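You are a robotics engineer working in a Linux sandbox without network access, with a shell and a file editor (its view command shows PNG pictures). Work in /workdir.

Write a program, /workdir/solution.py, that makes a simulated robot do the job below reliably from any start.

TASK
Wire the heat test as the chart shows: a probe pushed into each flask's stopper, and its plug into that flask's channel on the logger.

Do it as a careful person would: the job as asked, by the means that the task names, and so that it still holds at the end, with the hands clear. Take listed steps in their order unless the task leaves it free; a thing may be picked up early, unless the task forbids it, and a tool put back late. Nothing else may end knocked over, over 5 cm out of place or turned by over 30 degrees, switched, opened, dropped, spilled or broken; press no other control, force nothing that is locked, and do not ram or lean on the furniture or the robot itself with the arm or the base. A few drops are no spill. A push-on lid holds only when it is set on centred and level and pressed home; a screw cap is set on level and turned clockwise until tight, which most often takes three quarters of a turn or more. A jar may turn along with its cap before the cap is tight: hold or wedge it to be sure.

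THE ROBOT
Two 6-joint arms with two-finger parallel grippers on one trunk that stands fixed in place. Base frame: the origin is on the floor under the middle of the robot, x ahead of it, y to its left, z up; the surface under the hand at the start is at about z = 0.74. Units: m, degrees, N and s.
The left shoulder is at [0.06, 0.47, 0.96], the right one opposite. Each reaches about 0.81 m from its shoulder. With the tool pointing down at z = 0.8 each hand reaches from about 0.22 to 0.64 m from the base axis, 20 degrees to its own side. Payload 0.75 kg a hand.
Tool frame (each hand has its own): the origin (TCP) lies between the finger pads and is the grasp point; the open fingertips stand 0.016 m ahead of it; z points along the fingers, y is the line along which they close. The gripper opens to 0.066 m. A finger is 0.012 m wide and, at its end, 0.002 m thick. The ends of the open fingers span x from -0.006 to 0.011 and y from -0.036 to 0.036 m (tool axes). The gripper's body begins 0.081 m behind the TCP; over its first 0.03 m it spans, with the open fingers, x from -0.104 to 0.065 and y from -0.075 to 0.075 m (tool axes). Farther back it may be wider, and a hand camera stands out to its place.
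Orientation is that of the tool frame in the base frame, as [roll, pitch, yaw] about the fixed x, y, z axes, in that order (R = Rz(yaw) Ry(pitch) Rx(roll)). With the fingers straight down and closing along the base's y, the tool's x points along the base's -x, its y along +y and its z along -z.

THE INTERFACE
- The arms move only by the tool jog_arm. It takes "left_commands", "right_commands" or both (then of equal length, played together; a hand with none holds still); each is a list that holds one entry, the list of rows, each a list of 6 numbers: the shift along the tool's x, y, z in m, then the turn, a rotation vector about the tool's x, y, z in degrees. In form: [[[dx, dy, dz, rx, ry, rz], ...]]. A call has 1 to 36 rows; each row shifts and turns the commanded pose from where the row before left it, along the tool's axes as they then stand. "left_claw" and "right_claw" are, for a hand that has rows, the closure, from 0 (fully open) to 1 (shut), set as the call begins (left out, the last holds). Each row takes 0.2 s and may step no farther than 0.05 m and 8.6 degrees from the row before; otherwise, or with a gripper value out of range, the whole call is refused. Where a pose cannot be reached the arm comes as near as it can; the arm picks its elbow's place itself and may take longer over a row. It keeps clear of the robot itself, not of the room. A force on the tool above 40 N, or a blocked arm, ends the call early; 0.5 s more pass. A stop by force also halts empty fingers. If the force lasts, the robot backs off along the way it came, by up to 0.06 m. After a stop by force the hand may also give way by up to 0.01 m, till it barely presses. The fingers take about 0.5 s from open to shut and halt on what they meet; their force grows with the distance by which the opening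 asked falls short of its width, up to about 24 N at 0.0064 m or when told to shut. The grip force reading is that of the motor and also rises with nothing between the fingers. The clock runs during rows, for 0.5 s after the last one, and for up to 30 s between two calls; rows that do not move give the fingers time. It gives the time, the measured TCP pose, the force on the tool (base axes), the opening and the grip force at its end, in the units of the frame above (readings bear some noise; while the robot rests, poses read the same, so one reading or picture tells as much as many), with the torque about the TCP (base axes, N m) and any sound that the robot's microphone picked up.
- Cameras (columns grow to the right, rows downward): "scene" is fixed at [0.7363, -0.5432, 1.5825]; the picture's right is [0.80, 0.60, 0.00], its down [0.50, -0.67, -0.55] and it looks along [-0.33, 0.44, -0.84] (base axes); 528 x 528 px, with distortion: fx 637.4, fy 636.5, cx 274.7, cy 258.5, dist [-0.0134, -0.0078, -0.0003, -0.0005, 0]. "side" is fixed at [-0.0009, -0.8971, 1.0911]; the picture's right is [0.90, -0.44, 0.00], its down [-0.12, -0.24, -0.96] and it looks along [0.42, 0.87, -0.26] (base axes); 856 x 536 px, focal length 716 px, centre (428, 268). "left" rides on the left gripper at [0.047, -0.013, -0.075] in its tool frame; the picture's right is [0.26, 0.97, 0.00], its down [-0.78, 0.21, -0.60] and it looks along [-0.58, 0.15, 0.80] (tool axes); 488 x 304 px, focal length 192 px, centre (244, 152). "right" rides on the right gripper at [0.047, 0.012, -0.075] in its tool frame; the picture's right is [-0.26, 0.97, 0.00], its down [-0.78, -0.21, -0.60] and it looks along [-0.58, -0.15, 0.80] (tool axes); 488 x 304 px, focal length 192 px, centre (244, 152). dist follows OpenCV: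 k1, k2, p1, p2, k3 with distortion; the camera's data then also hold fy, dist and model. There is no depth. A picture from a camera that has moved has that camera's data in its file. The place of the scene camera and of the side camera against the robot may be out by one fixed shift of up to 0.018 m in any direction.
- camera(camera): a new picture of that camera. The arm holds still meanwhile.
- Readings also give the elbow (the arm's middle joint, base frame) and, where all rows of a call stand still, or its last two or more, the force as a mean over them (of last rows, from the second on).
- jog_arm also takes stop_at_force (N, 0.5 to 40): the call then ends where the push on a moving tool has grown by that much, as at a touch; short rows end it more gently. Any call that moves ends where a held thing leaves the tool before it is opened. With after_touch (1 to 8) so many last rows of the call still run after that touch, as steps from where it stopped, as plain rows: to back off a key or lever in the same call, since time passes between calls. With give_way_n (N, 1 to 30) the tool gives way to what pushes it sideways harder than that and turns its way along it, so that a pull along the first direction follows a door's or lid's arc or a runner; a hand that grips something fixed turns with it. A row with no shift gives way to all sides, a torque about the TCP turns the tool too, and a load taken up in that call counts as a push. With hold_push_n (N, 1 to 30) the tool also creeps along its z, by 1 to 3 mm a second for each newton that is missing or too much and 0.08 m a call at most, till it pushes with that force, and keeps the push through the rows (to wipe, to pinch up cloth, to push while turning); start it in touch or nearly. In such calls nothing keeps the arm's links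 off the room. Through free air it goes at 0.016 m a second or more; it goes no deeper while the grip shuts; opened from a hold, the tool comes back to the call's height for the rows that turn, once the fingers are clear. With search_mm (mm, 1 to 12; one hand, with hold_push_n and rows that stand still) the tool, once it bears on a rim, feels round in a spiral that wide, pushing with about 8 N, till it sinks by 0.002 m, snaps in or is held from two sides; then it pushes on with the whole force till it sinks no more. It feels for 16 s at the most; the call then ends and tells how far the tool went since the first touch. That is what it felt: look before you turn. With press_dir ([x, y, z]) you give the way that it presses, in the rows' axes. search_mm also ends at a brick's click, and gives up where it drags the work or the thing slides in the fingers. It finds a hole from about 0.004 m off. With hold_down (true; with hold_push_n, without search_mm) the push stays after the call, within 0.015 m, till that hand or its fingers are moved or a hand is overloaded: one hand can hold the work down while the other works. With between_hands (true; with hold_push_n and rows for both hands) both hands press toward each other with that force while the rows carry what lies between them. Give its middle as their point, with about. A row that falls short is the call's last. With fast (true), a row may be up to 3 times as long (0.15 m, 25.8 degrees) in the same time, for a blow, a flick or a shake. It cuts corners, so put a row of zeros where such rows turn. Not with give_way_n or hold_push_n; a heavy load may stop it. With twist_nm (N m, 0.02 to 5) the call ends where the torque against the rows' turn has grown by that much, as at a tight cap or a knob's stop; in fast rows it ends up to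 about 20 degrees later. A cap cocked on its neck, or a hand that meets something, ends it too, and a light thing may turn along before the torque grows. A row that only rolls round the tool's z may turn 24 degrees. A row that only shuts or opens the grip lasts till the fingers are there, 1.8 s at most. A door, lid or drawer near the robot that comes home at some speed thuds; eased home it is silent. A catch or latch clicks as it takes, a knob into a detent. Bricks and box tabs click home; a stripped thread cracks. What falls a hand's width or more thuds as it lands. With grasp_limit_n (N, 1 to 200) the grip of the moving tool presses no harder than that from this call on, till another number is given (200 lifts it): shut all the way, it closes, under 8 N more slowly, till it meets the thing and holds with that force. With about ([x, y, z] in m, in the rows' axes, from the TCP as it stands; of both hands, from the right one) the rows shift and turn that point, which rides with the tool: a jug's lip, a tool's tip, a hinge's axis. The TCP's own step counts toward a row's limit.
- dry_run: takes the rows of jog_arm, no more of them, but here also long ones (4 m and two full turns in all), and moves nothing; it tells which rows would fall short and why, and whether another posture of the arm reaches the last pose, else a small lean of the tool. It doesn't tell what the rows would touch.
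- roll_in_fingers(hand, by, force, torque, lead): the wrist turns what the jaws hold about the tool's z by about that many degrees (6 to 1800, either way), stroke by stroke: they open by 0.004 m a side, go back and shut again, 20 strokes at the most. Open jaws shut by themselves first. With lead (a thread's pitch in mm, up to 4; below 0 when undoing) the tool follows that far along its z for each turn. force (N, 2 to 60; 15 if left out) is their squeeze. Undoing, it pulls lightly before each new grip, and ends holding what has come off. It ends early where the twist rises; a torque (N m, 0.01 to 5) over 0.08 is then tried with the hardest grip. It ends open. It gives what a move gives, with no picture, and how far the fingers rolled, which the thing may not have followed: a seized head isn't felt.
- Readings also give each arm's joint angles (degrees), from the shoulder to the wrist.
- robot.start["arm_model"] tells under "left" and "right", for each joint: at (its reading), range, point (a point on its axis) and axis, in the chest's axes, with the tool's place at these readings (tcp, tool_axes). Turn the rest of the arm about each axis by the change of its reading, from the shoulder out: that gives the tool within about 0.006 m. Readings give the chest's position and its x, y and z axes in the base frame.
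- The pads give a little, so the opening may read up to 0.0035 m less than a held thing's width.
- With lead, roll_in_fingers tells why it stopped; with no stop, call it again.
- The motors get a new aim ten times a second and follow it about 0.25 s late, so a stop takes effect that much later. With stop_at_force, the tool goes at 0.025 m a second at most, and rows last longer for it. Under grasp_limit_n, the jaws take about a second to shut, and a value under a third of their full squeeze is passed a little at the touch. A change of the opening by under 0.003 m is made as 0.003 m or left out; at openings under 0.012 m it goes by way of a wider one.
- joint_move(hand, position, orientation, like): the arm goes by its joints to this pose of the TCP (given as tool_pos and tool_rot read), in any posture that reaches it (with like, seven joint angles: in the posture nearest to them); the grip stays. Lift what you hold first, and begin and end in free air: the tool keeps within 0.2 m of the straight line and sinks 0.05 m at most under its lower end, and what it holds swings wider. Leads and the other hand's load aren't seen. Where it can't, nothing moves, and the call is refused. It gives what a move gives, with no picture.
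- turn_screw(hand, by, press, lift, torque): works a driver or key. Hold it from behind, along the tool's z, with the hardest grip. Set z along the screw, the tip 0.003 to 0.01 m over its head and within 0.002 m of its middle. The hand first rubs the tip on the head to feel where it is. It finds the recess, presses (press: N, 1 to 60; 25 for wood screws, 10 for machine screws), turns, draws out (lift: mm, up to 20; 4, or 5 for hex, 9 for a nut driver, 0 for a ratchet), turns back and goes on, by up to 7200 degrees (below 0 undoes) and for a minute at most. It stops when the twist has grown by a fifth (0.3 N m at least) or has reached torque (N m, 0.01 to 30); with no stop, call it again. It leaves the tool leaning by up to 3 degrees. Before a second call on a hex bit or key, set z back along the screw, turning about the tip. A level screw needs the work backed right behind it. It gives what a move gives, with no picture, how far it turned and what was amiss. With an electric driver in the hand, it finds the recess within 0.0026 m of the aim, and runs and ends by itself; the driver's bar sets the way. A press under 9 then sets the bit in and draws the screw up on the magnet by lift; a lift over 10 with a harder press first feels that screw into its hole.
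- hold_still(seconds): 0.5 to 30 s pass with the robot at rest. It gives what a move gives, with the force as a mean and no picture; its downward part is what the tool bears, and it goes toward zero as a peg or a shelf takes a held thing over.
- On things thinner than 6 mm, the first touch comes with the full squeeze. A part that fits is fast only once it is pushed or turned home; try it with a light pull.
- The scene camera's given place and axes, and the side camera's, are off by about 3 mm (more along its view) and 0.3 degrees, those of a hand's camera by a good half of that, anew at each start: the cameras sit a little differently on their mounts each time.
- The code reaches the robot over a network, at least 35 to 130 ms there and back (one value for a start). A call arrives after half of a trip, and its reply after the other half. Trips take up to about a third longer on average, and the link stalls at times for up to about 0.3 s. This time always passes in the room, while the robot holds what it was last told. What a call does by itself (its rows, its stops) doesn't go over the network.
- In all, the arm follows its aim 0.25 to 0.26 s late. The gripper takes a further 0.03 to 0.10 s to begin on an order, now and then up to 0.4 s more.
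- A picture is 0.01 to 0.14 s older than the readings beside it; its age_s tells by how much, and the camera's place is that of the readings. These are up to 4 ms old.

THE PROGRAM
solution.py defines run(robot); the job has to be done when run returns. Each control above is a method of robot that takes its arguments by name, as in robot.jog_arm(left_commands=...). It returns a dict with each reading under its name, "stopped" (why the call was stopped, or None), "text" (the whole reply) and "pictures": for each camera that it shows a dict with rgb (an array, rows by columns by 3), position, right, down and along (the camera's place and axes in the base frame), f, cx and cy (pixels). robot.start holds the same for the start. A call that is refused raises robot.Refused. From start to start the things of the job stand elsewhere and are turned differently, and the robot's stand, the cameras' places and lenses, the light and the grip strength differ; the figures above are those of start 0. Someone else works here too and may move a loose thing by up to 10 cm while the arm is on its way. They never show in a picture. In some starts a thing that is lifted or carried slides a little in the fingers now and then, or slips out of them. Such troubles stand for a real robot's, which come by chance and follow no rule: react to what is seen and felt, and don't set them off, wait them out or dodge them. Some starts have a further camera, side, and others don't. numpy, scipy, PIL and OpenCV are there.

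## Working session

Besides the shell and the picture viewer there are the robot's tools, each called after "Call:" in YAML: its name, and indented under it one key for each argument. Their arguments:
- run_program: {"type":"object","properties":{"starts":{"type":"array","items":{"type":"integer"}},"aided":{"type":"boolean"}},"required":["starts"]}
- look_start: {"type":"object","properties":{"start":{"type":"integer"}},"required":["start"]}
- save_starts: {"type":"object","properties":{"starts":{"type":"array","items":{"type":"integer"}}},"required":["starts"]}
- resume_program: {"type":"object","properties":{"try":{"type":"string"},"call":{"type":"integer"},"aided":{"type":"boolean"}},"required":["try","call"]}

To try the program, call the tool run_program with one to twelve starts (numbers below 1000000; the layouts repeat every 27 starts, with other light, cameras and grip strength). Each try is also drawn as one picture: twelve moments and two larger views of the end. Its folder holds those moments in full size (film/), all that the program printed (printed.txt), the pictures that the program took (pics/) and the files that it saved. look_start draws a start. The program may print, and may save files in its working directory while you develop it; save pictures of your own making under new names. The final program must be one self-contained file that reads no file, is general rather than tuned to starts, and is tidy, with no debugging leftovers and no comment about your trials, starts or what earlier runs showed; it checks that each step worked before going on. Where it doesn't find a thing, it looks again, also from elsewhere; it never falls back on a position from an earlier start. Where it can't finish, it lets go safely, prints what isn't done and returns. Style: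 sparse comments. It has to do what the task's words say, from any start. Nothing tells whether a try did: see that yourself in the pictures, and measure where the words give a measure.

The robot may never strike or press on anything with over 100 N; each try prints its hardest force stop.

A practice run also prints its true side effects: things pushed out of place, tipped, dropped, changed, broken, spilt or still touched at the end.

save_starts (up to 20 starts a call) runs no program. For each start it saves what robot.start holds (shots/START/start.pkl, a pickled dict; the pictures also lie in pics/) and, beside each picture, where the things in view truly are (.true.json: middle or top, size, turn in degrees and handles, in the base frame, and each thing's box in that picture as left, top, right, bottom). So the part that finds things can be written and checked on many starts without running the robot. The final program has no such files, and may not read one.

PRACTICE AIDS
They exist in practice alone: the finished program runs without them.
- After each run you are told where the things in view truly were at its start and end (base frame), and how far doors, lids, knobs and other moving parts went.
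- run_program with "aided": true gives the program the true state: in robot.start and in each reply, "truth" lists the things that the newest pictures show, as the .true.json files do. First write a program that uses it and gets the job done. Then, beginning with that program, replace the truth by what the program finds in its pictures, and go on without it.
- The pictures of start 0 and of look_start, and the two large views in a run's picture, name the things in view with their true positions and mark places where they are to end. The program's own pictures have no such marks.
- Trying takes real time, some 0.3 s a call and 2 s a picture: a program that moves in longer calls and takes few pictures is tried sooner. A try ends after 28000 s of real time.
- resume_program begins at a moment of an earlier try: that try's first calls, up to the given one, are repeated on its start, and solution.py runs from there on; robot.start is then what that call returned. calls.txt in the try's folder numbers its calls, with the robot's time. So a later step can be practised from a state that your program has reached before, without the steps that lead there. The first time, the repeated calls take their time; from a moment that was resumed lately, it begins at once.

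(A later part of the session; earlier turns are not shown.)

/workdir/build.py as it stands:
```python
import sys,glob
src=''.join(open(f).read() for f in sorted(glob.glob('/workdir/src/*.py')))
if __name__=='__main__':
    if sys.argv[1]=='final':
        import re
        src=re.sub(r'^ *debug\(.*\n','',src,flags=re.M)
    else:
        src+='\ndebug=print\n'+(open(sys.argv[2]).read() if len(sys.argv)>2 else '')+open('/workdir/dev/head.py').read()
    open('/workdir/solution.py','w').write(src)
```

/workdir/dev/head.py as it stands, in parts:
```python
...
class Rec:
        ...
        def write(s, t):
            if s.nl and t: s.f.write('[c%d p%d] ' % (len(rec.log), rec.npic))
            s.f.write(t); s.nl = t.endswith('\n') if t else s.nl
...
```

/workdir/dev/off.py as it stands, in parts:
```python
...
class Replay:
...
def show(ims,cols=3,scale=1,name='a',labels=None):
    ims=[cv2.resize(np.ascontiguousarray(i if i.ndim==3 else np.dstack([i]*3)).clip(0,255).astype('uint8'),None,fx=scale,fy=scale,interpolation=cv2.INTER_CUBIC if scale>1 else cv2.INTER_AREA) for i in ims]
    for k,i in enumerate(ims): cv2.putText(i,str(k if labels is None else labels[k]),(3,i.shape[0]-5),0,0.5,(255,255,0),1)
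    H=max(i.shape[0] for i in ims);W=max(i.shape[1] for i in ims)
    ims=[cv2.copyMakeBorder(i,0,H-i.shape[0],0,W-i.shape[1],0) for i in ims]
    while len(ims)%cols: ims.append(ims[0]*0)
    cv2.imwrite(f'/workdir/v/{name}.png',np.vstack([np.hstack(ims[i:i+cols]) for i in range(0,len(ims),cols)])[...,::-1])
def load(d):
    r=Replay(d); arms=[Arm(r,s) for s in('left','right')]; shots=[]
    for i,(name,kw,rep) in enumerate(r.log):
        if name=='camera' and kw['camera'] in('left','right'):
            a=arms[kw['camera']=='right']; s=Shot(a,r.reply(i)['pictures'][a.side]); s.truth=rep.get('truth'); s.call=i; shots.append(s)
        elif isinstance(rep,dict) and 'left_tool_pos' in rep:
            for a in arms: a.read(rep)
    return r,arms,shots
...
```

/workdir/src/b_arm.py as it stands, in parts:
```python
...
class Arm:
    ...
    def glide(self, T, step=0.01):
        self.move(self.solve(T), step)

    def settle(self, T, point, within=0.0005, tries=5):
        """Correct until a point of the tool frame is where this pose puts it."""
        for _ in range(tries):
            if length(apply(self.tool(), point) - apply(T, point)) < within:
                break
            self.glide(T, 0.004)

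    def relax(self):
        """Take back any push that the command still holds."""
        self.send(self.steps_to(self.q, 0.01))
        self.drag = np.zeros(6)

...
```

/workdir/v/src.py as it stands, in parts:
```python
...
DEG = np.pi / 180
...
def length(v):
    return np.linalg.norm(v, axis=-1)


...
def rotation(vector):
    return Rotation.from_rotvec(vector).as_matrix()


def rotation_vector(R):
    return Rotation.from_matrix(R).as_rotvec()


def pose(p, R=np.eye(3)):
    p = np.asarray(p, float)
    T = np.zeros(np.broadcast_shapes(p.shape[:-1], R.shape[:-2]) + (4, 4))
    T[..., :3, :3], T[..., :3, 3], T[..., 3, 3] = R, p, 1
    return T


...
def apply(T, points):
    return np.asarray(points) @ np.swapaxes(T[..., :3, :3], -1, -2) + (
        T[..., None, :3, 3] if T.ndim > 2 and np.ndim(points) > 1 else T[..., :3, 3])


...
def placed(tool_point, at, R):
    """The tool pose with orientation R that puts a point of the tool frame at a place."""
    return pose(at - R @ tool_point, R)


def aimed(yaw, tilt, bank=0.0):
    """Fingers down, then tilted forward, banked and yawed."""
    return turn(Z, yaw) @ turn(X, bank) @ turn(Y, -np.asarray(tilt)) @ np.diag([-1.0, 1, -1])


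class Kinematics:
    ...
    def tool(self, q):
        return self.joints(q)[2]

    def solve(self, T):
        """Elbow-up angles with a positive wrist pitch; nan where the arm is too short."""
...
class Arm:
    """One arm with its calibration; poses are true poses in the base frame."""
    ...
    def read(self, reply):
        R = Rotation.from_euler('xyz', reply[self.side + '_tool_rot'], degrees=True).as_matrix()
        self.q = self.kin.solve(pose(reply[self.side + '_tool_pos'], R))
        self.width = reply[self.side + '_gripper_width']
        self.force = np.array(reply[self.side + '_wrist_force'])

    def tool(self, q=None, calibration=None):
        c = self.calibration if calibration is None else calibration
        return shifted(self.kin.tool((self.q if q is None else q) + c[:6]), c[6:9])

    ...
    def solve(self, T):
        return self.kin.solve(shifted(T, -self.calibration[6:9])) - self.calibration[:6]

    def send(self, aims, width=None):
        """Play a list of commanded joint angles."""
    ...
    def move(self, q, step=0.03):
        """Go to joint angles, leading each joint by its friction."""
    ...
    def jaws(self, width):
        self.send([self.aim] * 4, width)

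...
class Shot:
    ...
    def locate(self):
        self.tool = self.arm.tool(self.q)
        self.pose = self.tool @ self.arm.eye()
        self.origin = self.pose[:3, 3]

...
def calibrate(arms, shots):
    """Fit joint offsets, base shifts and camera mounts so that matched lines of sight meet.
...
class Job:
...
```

View /workdir/runs/012_start15/film.png

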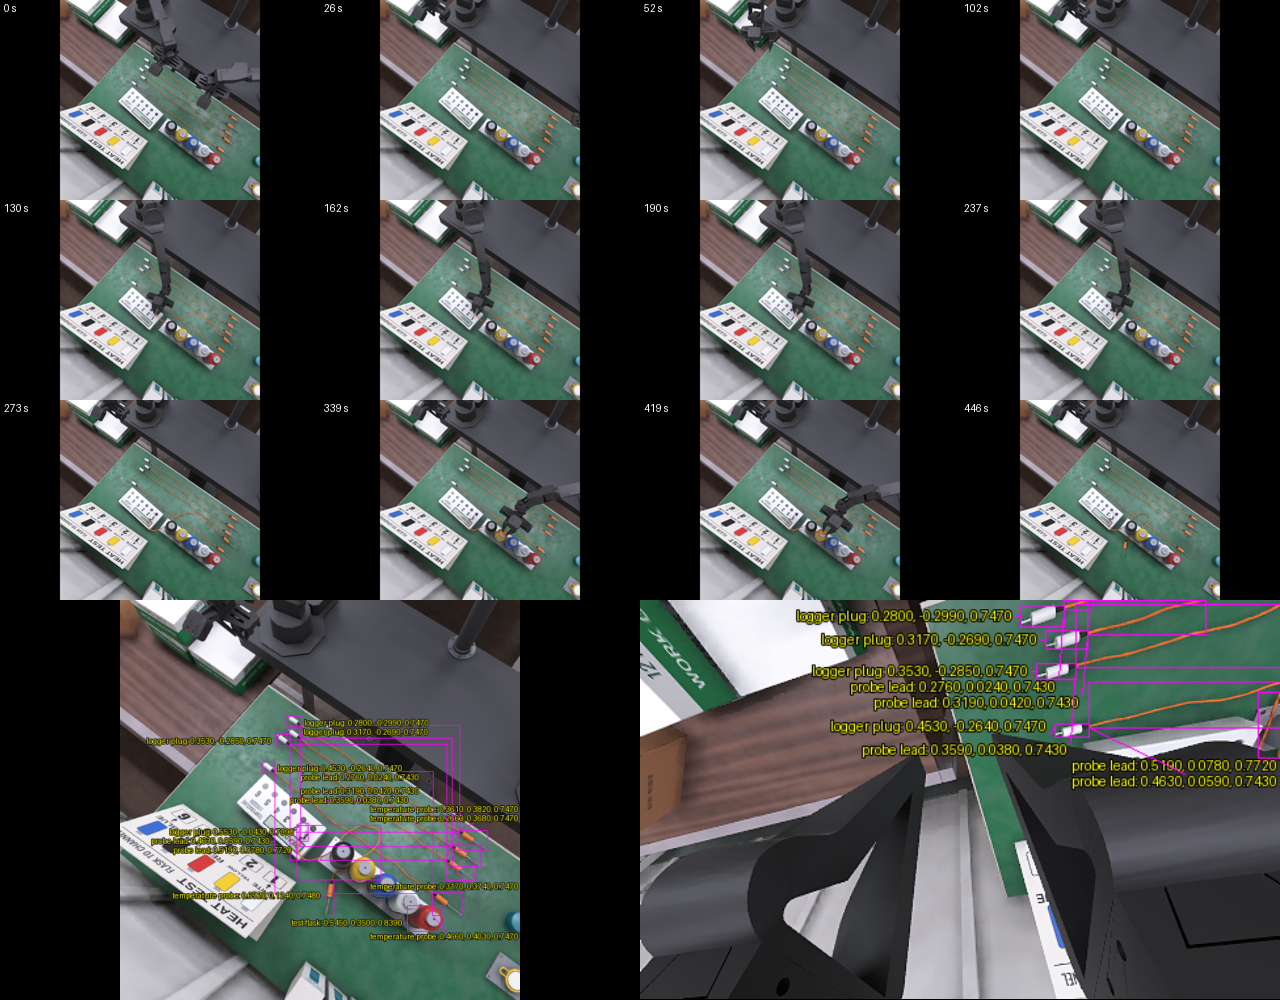

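```bash
cd /workdir && cat > dev/t2.py <<'E'
exec(open('/workdir/dev/off.py').read())
r,arms,shots=load('12')
calibrate(arms,shots[:24])
for s in shots: s.locate()
print(len(shots),[ (i,s.call,s.arm.side) for i,s in enumerate(shots)][24:])
idx=[26,27,28,29,30,31,32,33,34,36,38,40]
show([shots[i].rgb[0:200,140:330] for i in idx],4,2,labels=idx)
E
python3 dev/t2.py
```

```text
calibration 7221 3306 0.16132992996440548 
 [[ 0.3548 -0.1745 -0.3122 -0.4365  0.9124 -5.6732  0.0615 -0.0954 -0.2994 -0.2522 -0.2601 -0.1049 -0.0235 -0.0507 -0.061 ]
 [ 0.964  -0.09   -0.0481 -2.3397 -0.2815 -0.1886 -0.0615  0.0954  0.2994  0.3636 -0.5861  0.3949 -0.0022 -0.0305 -0.0322]]
72 [(24, 56, 'right'), (25, 58, 'right'), (26, 63, 'right'), (27, 65, 'right'), (28, 67, 'right'), (29, 71, 'right'), (30, 73, 'right'), (31, 75, 'right'), (32, 77, 'right'), (33, 87, 'right'), (34, 97, 'right'), (35, 107, 'right'), (36, 118, 'right'), (37, 131, 'right'), (38, 140, 'right'), (39, 152, 'right'), (40, 164, 'right'), (41, 178, 'right'), (42, 201, 'right'), (43, 204, 'right'), (44, 206, 'right'), (45, 208, 'right'), (46, 210, 'right'), (47, 212, 'right'), (48, 218, 'left'), (49, 220, 'left'), (50, 225, 'left'), (51, 227, 'left'), (52, 229, 'left'), (53, 233, 'left'), (54, 235, 'left'), (55, 237, 'left'), (56, 239, 'left'), (57, 253, 'left'), (58, 265, 'left'), (59, 277, 'left'), (60, 291, 'left'), (61, 304, 'left'), (62, 315, 'left'), (63, 327, 'left'), (64, 341, 'left'), (65, 348, 'left'), (66, 370, 'left'), (67, 373, 'left'), (68, 375, 'left'), (69, 377, 'left'), (70, 379, 'left'), (71, 381, 'left')]
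```

View /workdir/v/a.png

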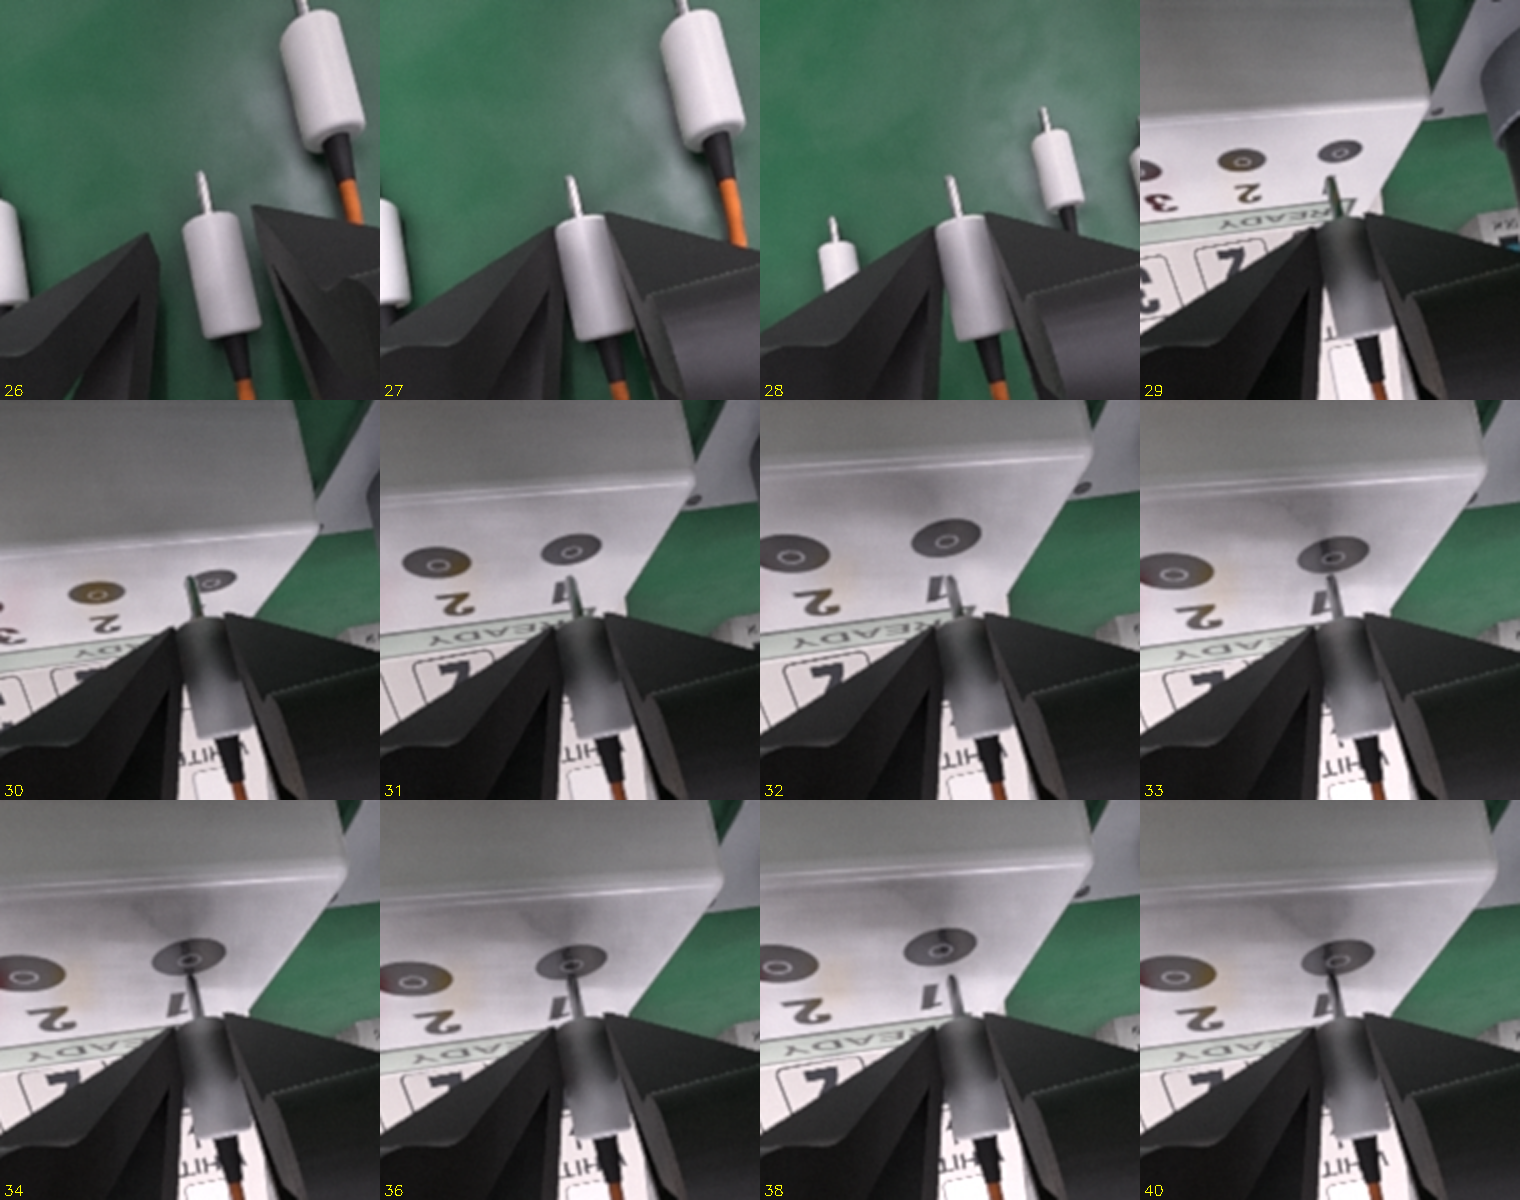

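```bash
cd /workdir && cat > dev/t3.py <<'E'
exec(open('/workdir/dev/off.py').read())
def track(d):
    r=Replay(d); arms={s:Arm(r,s) for s in('left','right')}
    cmd={s:arms[s].kin.tool(arms[s].q) for s in arms}; out=[]
    for i,(name,kw,rep) in enumerate(r.log):
        if name!='jog_arm' or isinstance(rep,str): continue
        for s,a in arms.items():
            rows=kw.get(s+'_commands')
            if rows is None: continue
            q0=a.q.copy(); aim0=a.kin.solve(cmd[s])
            for row in rows[0]: cmd[s]=cmd[s]@pose(row[:3],rotation(np.radians(row[3:])))
            a.read(rep); out.append(dict(i=i,side=s,aim0=aim0,aim=a.kin.solve(cmd[s]),q0=q0,q=a.q.copy(),n=len(rows[0]),F=a.force.copy(),t=rep['clock'],arm=a))
            if rep['stopped']: cmd[s]=a.kin.tool(a.q)
    return out
if __name__=='__main__':
    np.set_printoptions(precision=2,suppress=True,linewidth=220,sign=' ',floatmode='fixed')
    for o in track(sys.argv[1]):
        if int(sys.argv[2])<=o['i']<int(sys.argv[3]):
            print(o['i'],o['n'],'da',(o['aim']-o['aim0'])/DEG,'dq',(o['q']-o['q0'])/DEG,'lead',(o['aim']-o['q'])/DEG)
E
python3 dev/t3.py 12 70 132
```

```text
70 1 da [-0.16  0.09 -0.31  0.11  0.31 -0.19] dq [ 0.07  0.18 -0.04  0.03  0.12 -0.25] lead [-0.31  0.53  0.15 -0.40  0.10  0.37]
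72 3 da [-1.67  4.46 -4.69  0.08 -1.49 -1.06] dq [-1.65  4.41 -4.10  0.25 -1.04 -1.24] lead [-0.33  0.58 -0.43 -0.57 -0.35  0.55]
74 2 da [-1.11  1.90 -4.31  2.94 -0.02 -4.07] dq [-1.15  2.19 -4.81  3.34  0.05 -4.53] lead [-0.29  0.30  0.06 -0.97 -0.43  1.01]
76 2 da [-1.04  2.47 -4.06  2.28 -0.16 -3.10] dq [-1.06  2.43 -3.77  1.66 -0.14 -2.29] lead [-0.27  0.34 -0.23 -0.35 -0.44  0.20]
78 1 da [-0.32  0.71 -0.76  0.37 -0.24 -0.97] dq [-0.40  0.67 -0.92  0.86 -0.17 -1.58] lead [-0.19  0.38 -0.07 -0.84 -0.50  0.81]
79 2 da [ 0.24  0.34  0.72 -1.00 -0.21  1.20] dq [ 0.02  0.56  0.07 -1.34 -0.38  1.65] lead [ 0.03  0.15  0.58 -0.50 -0.33  0.36]
80 4 da [ 0.12 -1.44  0.29  0.36  0.52 -0.45] dq [-0.02 -0.06 -0.08  0.83  0.08 -1.05] lead [ 0.18 -1.23  0.95 -0.97  0.11  0.96]
81 1 da [ 0.15 -0.40  0.37 -0.49  0.09  0.60] dq [ 0.15 -0.27  0.50 -0.39  0.17  0.61] lead [ 0.17 -1.36  0.83 -1.06  0.03  0.96]
82 3 da [-0.01 -0.13 -0.72 -0.09 -0.43 -0.02] dq [ 0.10 -0.07 -0.13 -0.07 -0.09 -0.10] lead [ 0.06 -1.42  0.24 -1.08 -0.31  1.04]
83 1 da [-0.23 -0.07  0.06 -0.02  0.05  0.09] dq [ 0.04 -0.04  0.02 -0.38  0.05  0.54] lead [-0.21 -1.45  0.27 -0.72 -0.30  0.59]
84 5 da [-0.14  1.62 -0.02  0.04 -0.24 -0.08] dq [-0.20 -0.07  0.13 -0.43 -0.62  0.32] lead [-0.15  0.24  0.12 -0.25  0.08  0.19]
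85 1 da [ 0.16  0.19 -0.15  0.57  0.55 -0.52] dq [ 0.02  0.05 -0.04  0.38  0.04 -0.37] lead [-0.00  0.38  0.01 -0.07  0.58  0.05]
86 1 da [ 0.06  0.23 -0.11  0.04  0.43  0.05] dq [-0.02  0.05 -0.02  0.50  0.42 -0.22] lead [ 0.07  0.57 -0.08 -0.52  0.60  0.32]
88 6 da [ 0.06 -1.94 -0.08  0.95  0.32 -1.13] dq [ 0.03 -0.06 -0.21  1.28  0.87 -1.39] lead [ 0.10 -1.32  0.05 -0.85  0.05  0.58]
89 1 da [-0.25 -0.12 -0.43 -0.52 -0.58  0.16] dq [ 0.02 -0.19 -0.04 -0.40 -0.15  0.10] lead [-0.17 -1.24 -0.34 -0.98 -0.38  0.63]
90 5 da [-0.09  1.78 -0.26 -0.63 -0.57  0.64] dq [-0.02  0.37 -0.85 -1.14 -0.63  0.91] lead [-0.23  0.16  0.25 -0.47 -0.32  0.36]
91 2 da [-0.07  0.03  0.72  0.51  0.33 -0.27] dq [-0.06  0.01  0.17  0.52  0.05 -0.52] lead [-0.24  0.19  0.80 -0.47 -0.03  0.61]
92 1 da [-0.01  0.03  0.42 -0.04  0.03  0.25] dq [-0.01  0.04  0.50 -0.28 -0.00  0.89] lead [-0.24  0.17  0.72 -0.24 -0.00 -0.03]
93 2 da [ 0.01  0.26 -0.65 -0.48 -0.47 -0.19] dq [-0.05  0.05 -0.01  0.05 -0.41 -0.67] lead [-0.18  0.38  0.09 -0.77 -0.06  0.45]
94 1 da [ 0.14  0.25 -0.08 -0.25  0.49  0.56] dq [ 0.02  0.17 -0.02 -0.09  0.22  0.50] lead [-0.07  0.46  0.03 -0.92  0.22  0.52]
95 1 da [ 0.05  0.27 -0.06 -0.44 -0.04  0.40] dq [ 0.12  0.18 -0.24 -0.33  0.36 -0.07] lead [-0.14  0.55  0.21 -1.03 -0.18  0.99]
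96 2 da [-0.18  0.09  0.72 -0.12 -0.49  0.48] dq [-0.03  0.11 -0.06 -0.47 -0.16  0.67] lead [-0.29  0.53  0.98 -0.68 -0.51  0.79]
98 6 da [-0.06 -2.39  0.25  1.79  0.73 -1.86] dq [-0.10 -0.33  0.09  2.10  0.31 -1.95] lead [-0.26 -1.53  1.15 -0.98 -0.08  0.88]
99 2 da [-0.09 -0.32 -0.99 -0.18 -0.54 -0.27] dq [-0.04 -0.35 -0.01 -0.01 -0.10 -0.38] lead [-0.31 -1.51  0.16 -1.15 -0.53  0.99]
100 5 da [-0.03  1.77 -0.27 -0.62 -0.17  0.79] dq [-0.04 -0.08 -0.01 -1.40 -0.53  1.58] lead [-0.30  0.35 -0.09 -0.38 -0.17  0.21]
101 2 da [ 0.03  0.44 -0.26  0.77  0.52 -0.79] dq [-0.05  0.65 -0.50  0.94  0.32 -1.23] lead [-0.22  0.13  0.15 -0.55  0.04  0.64]
102 3 da [ 0.15 -1.44  0.72 -0.36  0.04  0.44] dq [-0.01 -0.01  0.35 -0.38  0.20  0.81] lead [-0.06 -1.30  0.53 -0.53 -0.12  0.27]
103 3 da [ 0.07 -0.20 -0.72  0.36 -0.52 -0.38] dq [-0.00 -0.04 -0.53  1.12 -0.18 -1.29] lead [ 0.01 -1.46  0.34 -1.29 -0.46  1.18]
104 1 da [ 0.07 -0.16  0.72 -0.91  0.13  0.91] dq [ 0.01 -0.08  0.04 -0.74 -0.14  0.95] lead [ 0.07 -1.54  1.01 -1.46 -0.20  1.14]
105 1 da [ 0.06 -0.02  0.38 -0.26  0.37  0.09] dq [ 0.17 -0.00  0.35 -0.95  0.17  0.74] lead [-0.03 -1.56  1.04 -0.77  0.00  0.49]
106 5 da [-0.24  1.53  0.03  0.51 -0.51 -0.47] dq [ 0.02 -0.04  0.59 -0.20 -0.35  0.24] lead [-0.29  0.01  0.48 -0.06 -0.15 -0.22]
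108 7 da [-0.13 -1.92 -0.71  1.66  0.74 -1.81] dq [-0.13 -0.07 -0.65  2.57  0.87 -2.94] lead [-0.29 -1.85  0.42 -0.97 -0.28  0.91]
109 1 da [ 0.54 -0.94  2.01 -2.12 -0.64  2.71] dq [ 0.24 -1.30  1.47 -1.87 -0.21  2.90] lead [ 0.01 -1.48  0.95 -1.22 -0.72  0.72]
110 4 da [ 0.06  1.78 -0.68 -0.76 -0.38  0.56] dq [ 0.12  0.09 -0.14 -0.62 -0.63  0.37] lead [-0.05  0.20  0.42 -1.35 -0.46  0.90]
111 3 da [-0.16  0.61  0.36 -0.13  0.52  0.03] dq [ 0.01  0.47  0.03 -1.13 -0.03  0.67] lead [-0.22  0.34  0.75 -0.36  0.09  0.26]
112 2 da [-0.08  0.14  0.08  1.00  0.28 -0.64] dq [ 0.02  0.32  0.05  1.36  0.57 -1.17] lead [-0.31  0.16  0.78 -0.72 -0.20  0.79]
113 5 da [-0.08 -1.44 -0.15 -0.36 -0.52  0.53] dq [-0.12 -0.05  0.07 -0.21 -0.46  0.78] lead [-0.28 -1.24  0.56 -0.87 -0.26  0.53]
114 1 da [ 0.10 -0.13 -0.31 -0.15  0.52 -0.26] dq [ 0.00 -0.06  0.04 -0.37  0.20  0.04] lead [-0.19 -1.31  0.20 -0.65  0.06  0.24]
115 5 da [ 0.06  1.76 -0.15 -0.59 -0.68  0.55] dq [ 0.00  0.25 -0.36  0.01 -0.12 -0.39] lead [-0.13  0.20  0.41 -1.25 -0.51  1.18]
116 2 da [ 0.04  0.11  0.72 -0.44 -0.09  0.86] dq [-0.02 -0.01  0.14 -0.61 -0.31  1.17] lead [-0.07  0.32  1.00 -1.08 -0.28  0.87]
117 1 da [ 0.04  0.11  0.07  0.38  0.53 -0.34] dq [ 0.02  0.04  0.03  0.31  0.10 -0.49] lead [-0.04  0.40  1.04 -1.02  0.14  1.02]
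119 6 da [ 0.02 -2.23  0.06  1.32  0.51 -1.53] dq [ 0.02 -0.27  0.03  1.67  0.78 -1.77] lead [-0.04 -1.56  1.06 -1.36 -0.13  1.26]
120 1 da [ 0.10 -0.62  0.45 -0.98 -0.59  1.05] dq [ 0.03 -0.33  0.08 -0.80 -0.06  0.98] lead [ 0.03 -1.85  1.43 -1.54 -0.66  1.34]
121 3 da [ 0.08  0.75  0.37 -0.70 -0.43  0.67] dq [ 0.02 -0.07  0.80 -1.04 -0.85  1.04] lead [ 0.09 -1.04  0.99 -1.20 -0.23  0.98]
122 2 da [ 0.06  0.74 -0.72  0.36  0.52 -0.36] dq [ 0.10  0.02 -0.12  0.12  0.47 -0.21] lead [ 0.05 -0.32  0.39 -0.96 -0.18  0.82]
123 1 da [-0.12  0.10 -0.32  0.22 -0.26 -0.15] dq [-0.01  0.00 -0.62  0.74  0.10 -0.72] lead [-0.07 -0.22  0.69 -1.47 -0.55  1.40]
124 2 da [-0.06  0.09  0.72 -0.51 -0.26  0.57] dq [-0.01 -0.00  0.19 -0.86 -0.26  0.94] lead [-0.12 -0.13  1.23 -1.12 -0.55  1.02]
125 1 da [-0.03  0.09  0.12  0.36  0.52 -0.37] dq [ 0.03  0.04  0.12  0.15  0.11 -0.16] lead [-0.19 -0.07  1.23 -0.91 -0.14  0.81]
126 1 da [-0.06  0.18 -0.05  0.01 -0.33  0.02] dq [-0.01 -0.02  0.10 -0.11 -0.07  0.19] lead [-0.23  0.14  1.08 -0.79 -0.40  0.65]
127 1 da [-0.05  0.23 -0.68  0.09  0.02 -0.14] dq [-0.03  0.14 -0.18  0.87  0.02 -1.05] lead [-0.25  0.23  0.58 -1.58 -0.39  1.56]
128 2 da [-0.01  0.27  0.50 -1.06 -0.32  1.22] dq [ 0.04  0.28 -0.08 -1.14  0.09  1.42] lead [-0.30  0.23  1.15 -1.50 -0.80  1.36]
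129 1 da [-0.06  0.12  0.21 -0.17 -0.22  0.01] dq [-0.08  0.08  0.06 -0.37 -0.35  0.12] lead [-0.28  0.26  1.31 -1.30 -0.67  1.25]
130 1 da [ 0.08  0.11  0.08  0.23  0.47  0.07] dq [ 0.01  0.00  0.03 -0.05  0.04 -0.07] lead [-0.20  0.37  1.35 -1.02 -0.25  1.38]
```

```bash
cd /workdir && cat > dev/t2.py <<'E'
exec(open('/workdir/dev/off.py').read())
import io,contextlib
r,arms,shots=load('12')
with contextlib.redirect_stdout(io.StringIO()): calibrate(arms,shots[:24])
for s in shots: s.locate()
idx=[50,51,52,53,54,55,56,57,58,59,60,61,62,64,66]
show([shots[i].rgb[0:200,190:340] for i in idx],5,2,labels=idx)
E
python3 dev/t2.py
```

```text
(no output)
```

View /workdir/v/a.png

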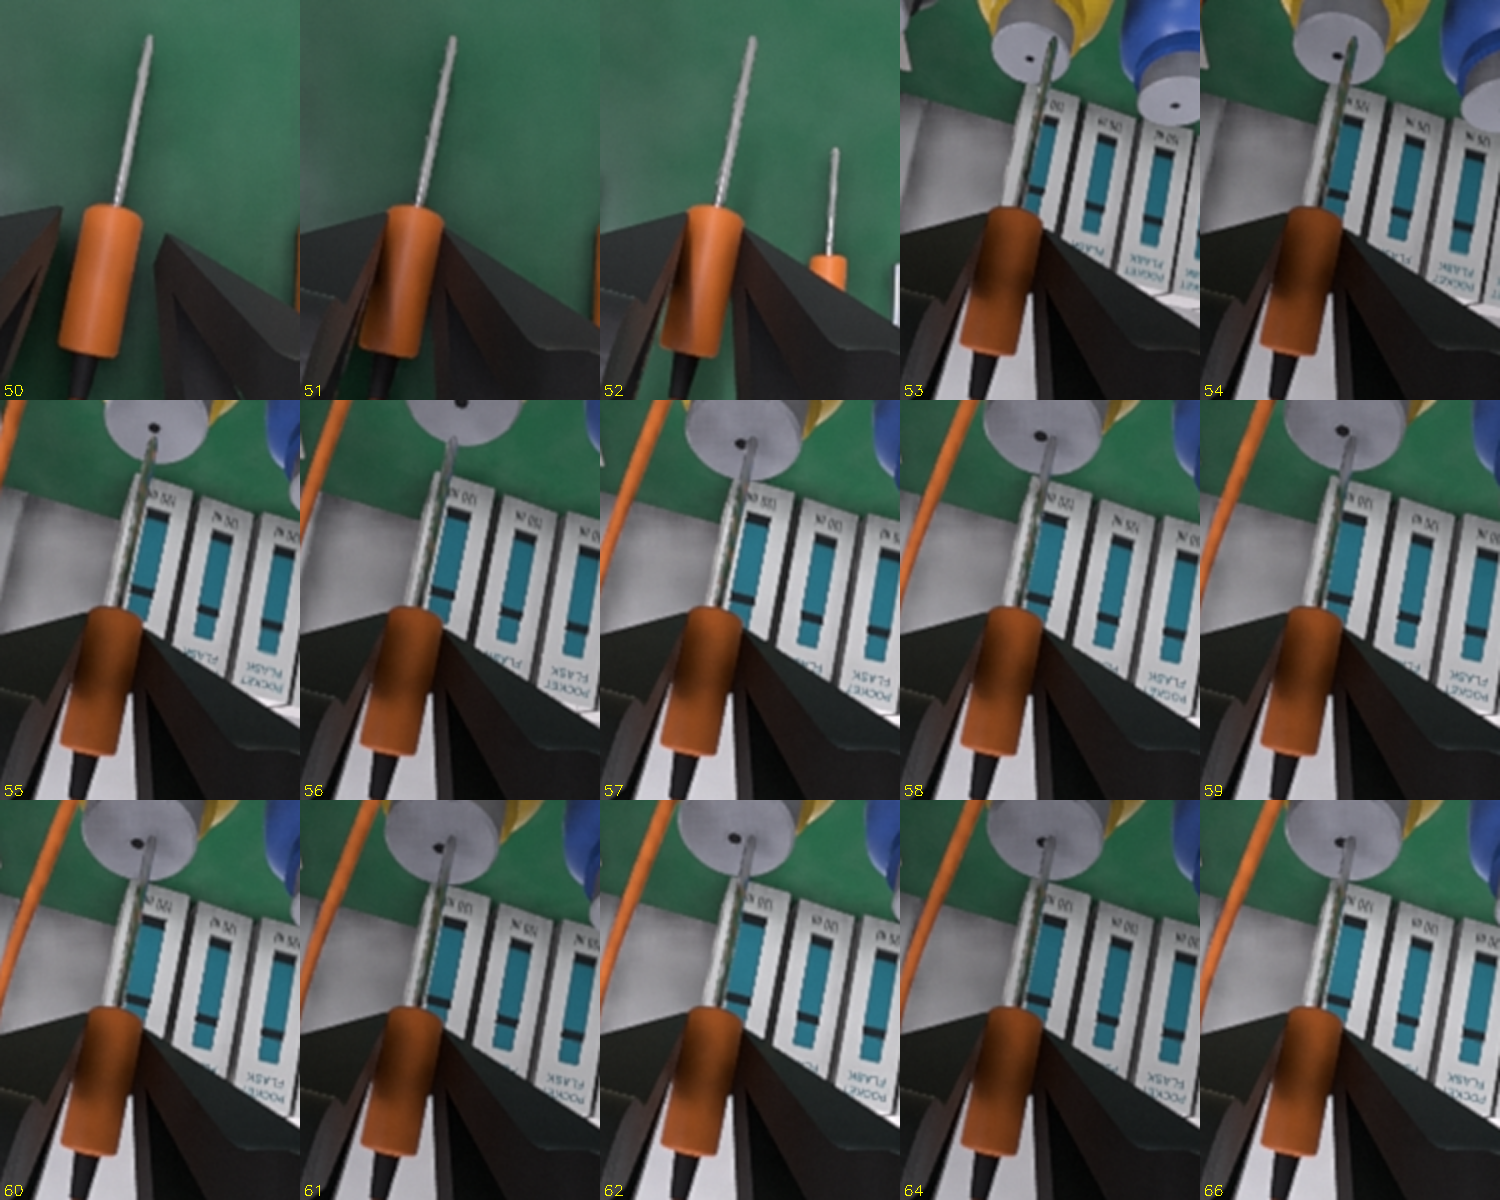

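```bash
cd /workdir && cat > dev/e4.py <<'E'
def run(robot):
    job=Job(robot); arm=job.right
    job.left.move(job.left.solve(pose([0.30, 0.42, 1.08], aimed(0, 0))), 0.035)
    arm.move(arm.solve(pose([0.53,-0.04,0.95],aimed(15*DEG,49*DEG))),0.03); arm.jaws(0.02); arm.jaws(0.02)
    base=arm.aim.copy(); rng=np.random.default_rng(0)
    arm.send(np.linspace(base,base+np.array([0,0.7,0,0,0,0])*DEG,9)[1:]); base=arm.aim.copy()
    for n in (1,2,4,8,16,32):
        out=[]
        for k in range(10):
            goal=base+np.array([0,-0.8*(k%2==0),0,0,0,0])*DEG
            arm.send(np.linspace(arm.aim,goal,n+1)[1:]); out.append(arm.q.copy())
        out=np.array(out)/DEG; print(n,'mean',out.mean(0).round(2),'sd',out.std(0).round(3),'sd diff',(np.diff(out,axis=0).std(0)/1.414).round(3))
    out=[]
    for k in range(10):
        arm.send([arm.aim]); out.append(arm.q.copy())
    out=np.array(out)/DEG; print('zero rows',out.mean(0).round(2),'sd',out.std(0).round(3))
    for n,zero in ((1,3),(2,3)):
        out=[]
        for k in range(10):
            goal=base+np.array([0,-0.8*(k%2==0),0,0,0,0])*DEG
            arm.send(list(np.linspace(arm.aim,goal,n+1)[1:])+[goal]*zero); out.append(arm.q.copy())
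        out=np.array(out)/DEG; print(n,zero,'mean',out.mean(0).round(2),'sd',out.std(0).round(3),'sd diff',(np.diff(out,axis=0).std(0)/1.414).round(3))
E
python3 build.py dev dev/e4.py
```

```text
(no output)
```

Call:
run_program:
  starts: [15]
  aided: true

```text
start 15: the program ran to its end; ended at 217 s after 95 calls; force stops 0; side effects: none; picture: runs/013_start15/film.png
truly, at the start (base frame, m): probe lead middle [0.276, 0.024, 0.743]; temperature probe middle [0.266, 0.368, 0.747], turned 1.0 degrees; logger plug middle [0.28, -0.299, 0.747], turned -179.0 degrees; probe lead middle [0.319, 0.042, 0.743]; temperature probe middle [0.317, 0.374, 0.747], turned 0.0 degrees; logger plug middle [0.317, -0.269, 0.747], turned 180.0 degrees; probe lead middle [0.359, 0.038, 0.743]; temperature probe middle [0.361, 0.382, 0.747], turned -1.0 degrees; logger plug middle [0.353, -0.285, 0.747], turned 179.0 degrees; probe lead middle [0.396, 0.069, 0.743]; temperature probe middle [0.399, 0.401, 0.747], turned -1.0 degrees; logger plug middle [0.389, -0.242, 0.747], turned 179.0 degrees; probe lead middle [0.463, 0.059, 0.743]; temperature probe middle [0.466, 0.403, 0.747], turned -1.0 degrees; logger plug middle [0.453, -0.264, 0.747], turned 179.0 degrees; test flask middle [0.545, 0.152, 0.839], turned -90.0 degrees
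truly, at the end (base frame, m): probe lead middle [0.276, 0.024, 0.743]; temperature probe middle [0.266, 0.368, 0.747], turned 1.0 degrees; logger plug middle [0.28, -0.299, 0.747], turned -179.0 degrees; probe lead middle [0.319, 0.042, 0.743]; temperature probe middle [0.317, 0.374, 0.747], turned 0.0 degrees; logger plug middle [0.317, -0.269, 0.747], turned 180.0 degrees; probe lead middle [0.359, 0.038, 0.743]; temperature probe middle [0.361, 0.382, 0.747], turned -1.0 degrees; logger plug middle [0.353, -0.285, 0.747], turned 179.0 degrees; probe lead middle [0.396, 0.069, 0.743]; temperature probe middle [0.399, 0.401, 0.747], turned -1.0 degrees; logger plug middle [0.389, -0.242, 0.747], turned 179.0 degrees; probe lead middle [0.463, 0.059, 0.743]; temperature probe middle [0.466, 0.403, 0.747], turned -1.0 degrees; logger plug middle [0.453, -0.264, 0.747], turned 179.0 degrees; test flask middle [0.545, 0.086, 0.839], turned -90.0 degrees
```

```bash
cd /workdir; cat runs/013*/out.txt
```

```text
[c15 p0] 1 mean [ 50.23 -42.4   60.87 -44.3   38.15  62.32] sd [0.031 0.033 0.13  0.206 0.104 0.239] sd diff [0.02  0.034 0.07  0.275 0.065 0.298]
[c25 p0] 2 mean [ 50.19 -42.38  61.13 -44.52  38.22  62.64] sd [0.015 0.028 0.139 0.172 0.123 0.203] sd diff [0.018 0.024 0.062 0.209 0.155 0.226]
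[c35 p0] 4 mean [ 50.17 -42.46  61.19 -44.39  38.16  62.43] sd [0.014 0.018 0.062 0.233 0.128 0.324] sd diff [0.012 0.018 0.038 0.33  0.121 0.423]
[c45 p0] 8 mean [ 50.16 -42.5   61.11 -44.33  38.23  62.38] sd [0.017 0.022 0.06  0.249 0.175 0.248] sd diff [0.018 0.021 0.064 0.22  0.179 0.241]
[c55 p0] 16 mean [ 50.14 -42.54  61.16 -44.29  38.26  62.34] sd [0.016 0.039 0.104 0.269 0.132 0.288] sd diff [0.016 0.04  0.101 0.292 0.108 0.309]
[c65 p0] 32 mean [ 50.16 -42.6   61.22 -44.47  38.14  62.52] sd [0.017 0.028 0.09  0.225 0.164 0.335] sd diff [0.015 0.021 0.083 0.242 0.14  0.36 ]
[c75 p0] zero rows [ 50.14 -42.58  61.37 -44.65  37.78  62.56] sd [0.012 0.034 0.043 0.089 0.027 0.086]
[c85 p0] 1 3 mean [ 50.12 -42.51  61.06 -44.33  38.26  62.32] sd [0.011 0.022 0.04  0.322 0.094 0.35 ] sd diff [0.013 0.027 0.045 0.174 0.099 0.196]
[c95 p0] 2 3 mean [ 50.11 -42.56  61.33 -44.52  38.1   62.53] sd [0.019 0.037 0.232 0.289 0.136 0.374] sd diff [0.015 0.015 0.082 0.347 0.101 0.444]
```

```bash
cd /workdir && python3 - <<'E'
import re
s=open('src/b_arm.py').read()
old=s[s.index('    def settle('):s.index('    def relax(')]
new='''    def nudge(self, point, over, sink=0.0):
        """Bring a point of the tool frame over a place by the wrist, which sticks least; the shoulder lowers it."""
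        ways = np.array([[0, 0, 0, 1, 0, -np.cos(self.q[4])], [0, 0, 0, 0, 1, 0], [0, 1, 0, 0, 0, 0]])
        here = apply(self.tool(), point)
        slope = (apply(self.tool(self.q + 1e-4 * ways), point) - here).T / 1e-4
        error = np.r_[(over - here)[:2], -sink]
        steps = np.linalg.solve(slope, error)
        if steps[2] < 0:
            steps = np.r_[np.linalg.solve(slope[:2, :2], error[:2]), 0]
        self.move(self.q + steps @ ways)

    def settle(self, point, over, within=0.0004):
        for _ in range(6):
            if length((apply(self.tool(), point) - over)[:2]) < within:
                break
            self.nudge(point, over)

'''
open('src/b_arm.py','w').write(s.replace(old,new))
E
cat > dev/e5.py <<'E'
def run(robot):
    job=Job(robot); rng=np.random.default_rng(0)
    for a in job.arms: a.move(a.solve(pose([0.30, 0.42*a.sign, 1.08], aimed(0, 0))), 0.035)
    for arm,P,R,tip in ((job.right,np.array([0.45,-0.08,0.80]),aimed(15*DEG,49*DEG),np.array([0.02,0,0.03])),(job.left,np.array([0.545,0.2,0.99]),aimed(0,49*DEG),np.array([0.045,0,0.055]))):
        arm.move(arm.solve(placed(tip,P+0.1*Z,R)),0.03)
        for k in range(7):
            H=P+rng.normal(size=3)*[0.002,0.002,0]
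            arm.glide(placed(tip,H+0.014*Z,R)); arm.glide(placed(tip,H+0.006*Z,R)); n0=len(robot.log)
            e=lambda:(apply(arm.tool(),tip)-H)*1e3
            e0=e(); arm.settle(tip,H); line=[e0.round(1).tolist(),len(robot.log)-n0,e().round(1).tolist()]; path=[]
            while e()[2]>-3 and len(path)<14:
                arm.nudge(tip,H,0.0012); path.append((round(float(length(e()[:2])),1),round(float(e()[2]),1)))
            print(line,'off',[p[0] for p in path],'z',[p[1] for p in path],'rot',round(length(rotation_vector(arm.tool()[:3,:3]@R.T))/DEG,1))
        arm.glide(placed(tip,P+0.12*Z,R)); arm.move(arm.solve(pose([0.30, 0.42*arm.sign, 1.08], aimed(0, 0))), 0.035)
E
python3 build.py dev dev/e5.py
```

```text
(no output)
```

Call:
run_program:
  starts: [15]
  aided: true

```text
start 15: the program ran to its end; ended at 157 s after 139 calls; force stops 0; side effects: none; picture: runs/014_start15/film.png
truly, at the start (base frame, m): probe lead middle [0.276, 0.024, 0.743]; temperature probe middle [0.266, 0.368, 0.747], turned 1.0 degrees; logger plug middle [0.28, -0.299, 0.747], turned -179.0 degrees; probe lead middle [0.319, 0.042, 0.743]; temperature probe middle [0.317, 0.374, 0.747], turned 0.0 degrees; logger plug middle [0.317, -0.269, 0.747], turned 180.0 degrees; probe lead middle [0.359, 0.038, 0.743]; temperature probe middle [0.361, 0.382, 0.747], turned -1.0 degrees; logger plug middle [0.353, -0.285, 0.747], turned 179.0 degrees; probe lead middle [0.396, 0.069, 0.743]; temperature probe middle [0.399, 0.401, 0.747], turned -1.0 degrees; logger plug middle [0.389, -0.242, 0.747], turned 179.0 degrees; probe lead middle [0.463, 0.059, 0.743]; temperature probe middle [0.466, 0.403, 0.747], turned -1.0 degrees; logger plug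 middle [0.453, -0.264, 0.747], turned 179.0 degrees; test flask middle [0.545, 0.152, 0.839], turned -90.0 degrees
truly, at the end (base frame, m): probe lead middle [0.276, 0.024, 0.743]; temperature probe middle [0.266, 0.368, 0.747], turned 1.0 degrees; logger plug middle [0.28, -0.299, 0.747], turned -179.0 degrees; probe lead middle [0.319, 0.042, 0.743]; temperature probe middle [0.317, 0.374, 0.747], turned 0.0 degrees; logger plug middle [0.317, -0.269, 0.747], turned 180.0 degrees; probe lead middle [0.359, 0.038, 0.743]; temperature probe middle [0.361, 0.382, 0.747], turned -1.0 degrees; logger plug middle [0.353, -0.285, 0.747], turned 179.0 degrees; probe lead middle [0.396, 0.069, 0.743]; temperature probe middle [0.399, 0.401, 0.747], turned -1.0 degrees; logger plug middle [0.389, -0.242, 0.747], turned 179.0 degrees; probe lead middle [0.463, 0.059, 0.743]; temperature probe middle [0.466, 0.403, 0.747], turned -1.0 degrees; logger plug middle [0.453, -0.264, 0.747], turned 179.0 degrees; test flask middle [0.545, 0.35, 0.839], turned -90.0 degrees
```

```bash
cd /workdir; cat runs/014*/out.txt
```

```text
[c9 p0] [[-0.4, 1.0, 4.2], 4, [-0.1, -0.3, -3.4]] off [] z [] rot 1.3
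[c19 p0] [[1.4, 0.2, 6.9], 4, [0.3, 0.1, 3.9]] off [0.8, 1.4, 1.4, 0.7] z [2.8, 0.0, -2.1, -4.1] rot 0.8
[c29 p0] [[0.1, 0.9, 9.1], 6, [0.2, -0.6, 2.6]] off [2.2, 0.4] z [-0.5, -3.5] rot 0.9
[c39 p0] [[-0.5, 0.1, 5.8], 1, [-0.1, 0.1, 5.7]] off [1.0, 1.7, 1.0, 1.1, 2.3, 1.1, 0.5] z [4.8, 2.3, 2.2, 1.3, -0.9, -2.9, -4.9] rot 1.2
[c48 p0] [[0.0, -0.3, 9.7], 0, [0.0, -0.3, 9.7]] off [0.4, 0.2, 0.4, 1.1, 1.4, 0.5, 0.6] z [7.2, 6.3, 3.9, 0.3, 0.1, -2.0, -4.5] rot 1.2
[c58 p0] [[0.0, 0.5, 6.4], 3, [-0.0, -0.3, 3.7]] off [1.7, 0.6, 0.6, 1.5, 1.8] z [3.5, 2.1, 0.9, -1.8, -5.2] rot 0.5
[c69 p0] [[0.2, 2.5, 9.1], 6, [-0.3, 1.2, 2.7]] off [1.8, 0.6, 0.7] z [-1.0, -2.9, -4.5] rot 1.3
[c81 p0] [[-0.3, -1.7, 5.5], 6, [0.5, -0.3, 0.6]] off [1.6] z [-3.9] rot 1.4
[c94 p0] [[-0.6, -0.8, 5.5], 4, [0.2, -0.3, 3.3]] off [2.1, 0.8, 0.5, 0.4, 1.0, 0.8, 1.4] z [2.1, 0.4, -0.2, -0.3, -2.6, -2.9, -5.4] rot 1.4
[c101 p0] [[0.9, -0.1, 6.6], 3, [0.1, -0.3, 2.0]] off [1.9, 0.7] z [-2.5, -4.2] rot 1.1
[c109 p0] [[-0.1, 0.4, 5.9], 0, [-0.1, 0.4, 5.9]] off [1.0, 1.3, 0.1, 1.3, 0.5, 1.1] z [5.7, 3.0, -0.0, -2.2, -1.4, -4.6] rot 1.1
[c115 p0] [[0.1, -0.1, 7.8], 0, [0.1, -0.1, 7.8]] off [0.8, 0.4, 0.9, 1.8] z [5.5, 1.9, 0.7, -3.9] rot 1.3
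[c128 p0] [[-0.0, -1.8, 8.0], 6, [-0.5, -1.3, 3.2]] off [2.6, 0.4, 1.1, 0.8, 1.3] z [0.2, -0.7, -0.7, -3.0, -4.2] rot 1.5
[c137 p0] [[1.0, -0.3, 8.7], 6, [-0.8, 0.2, -1.7]] off [0.3] z [-7.2] rot 1.4
```

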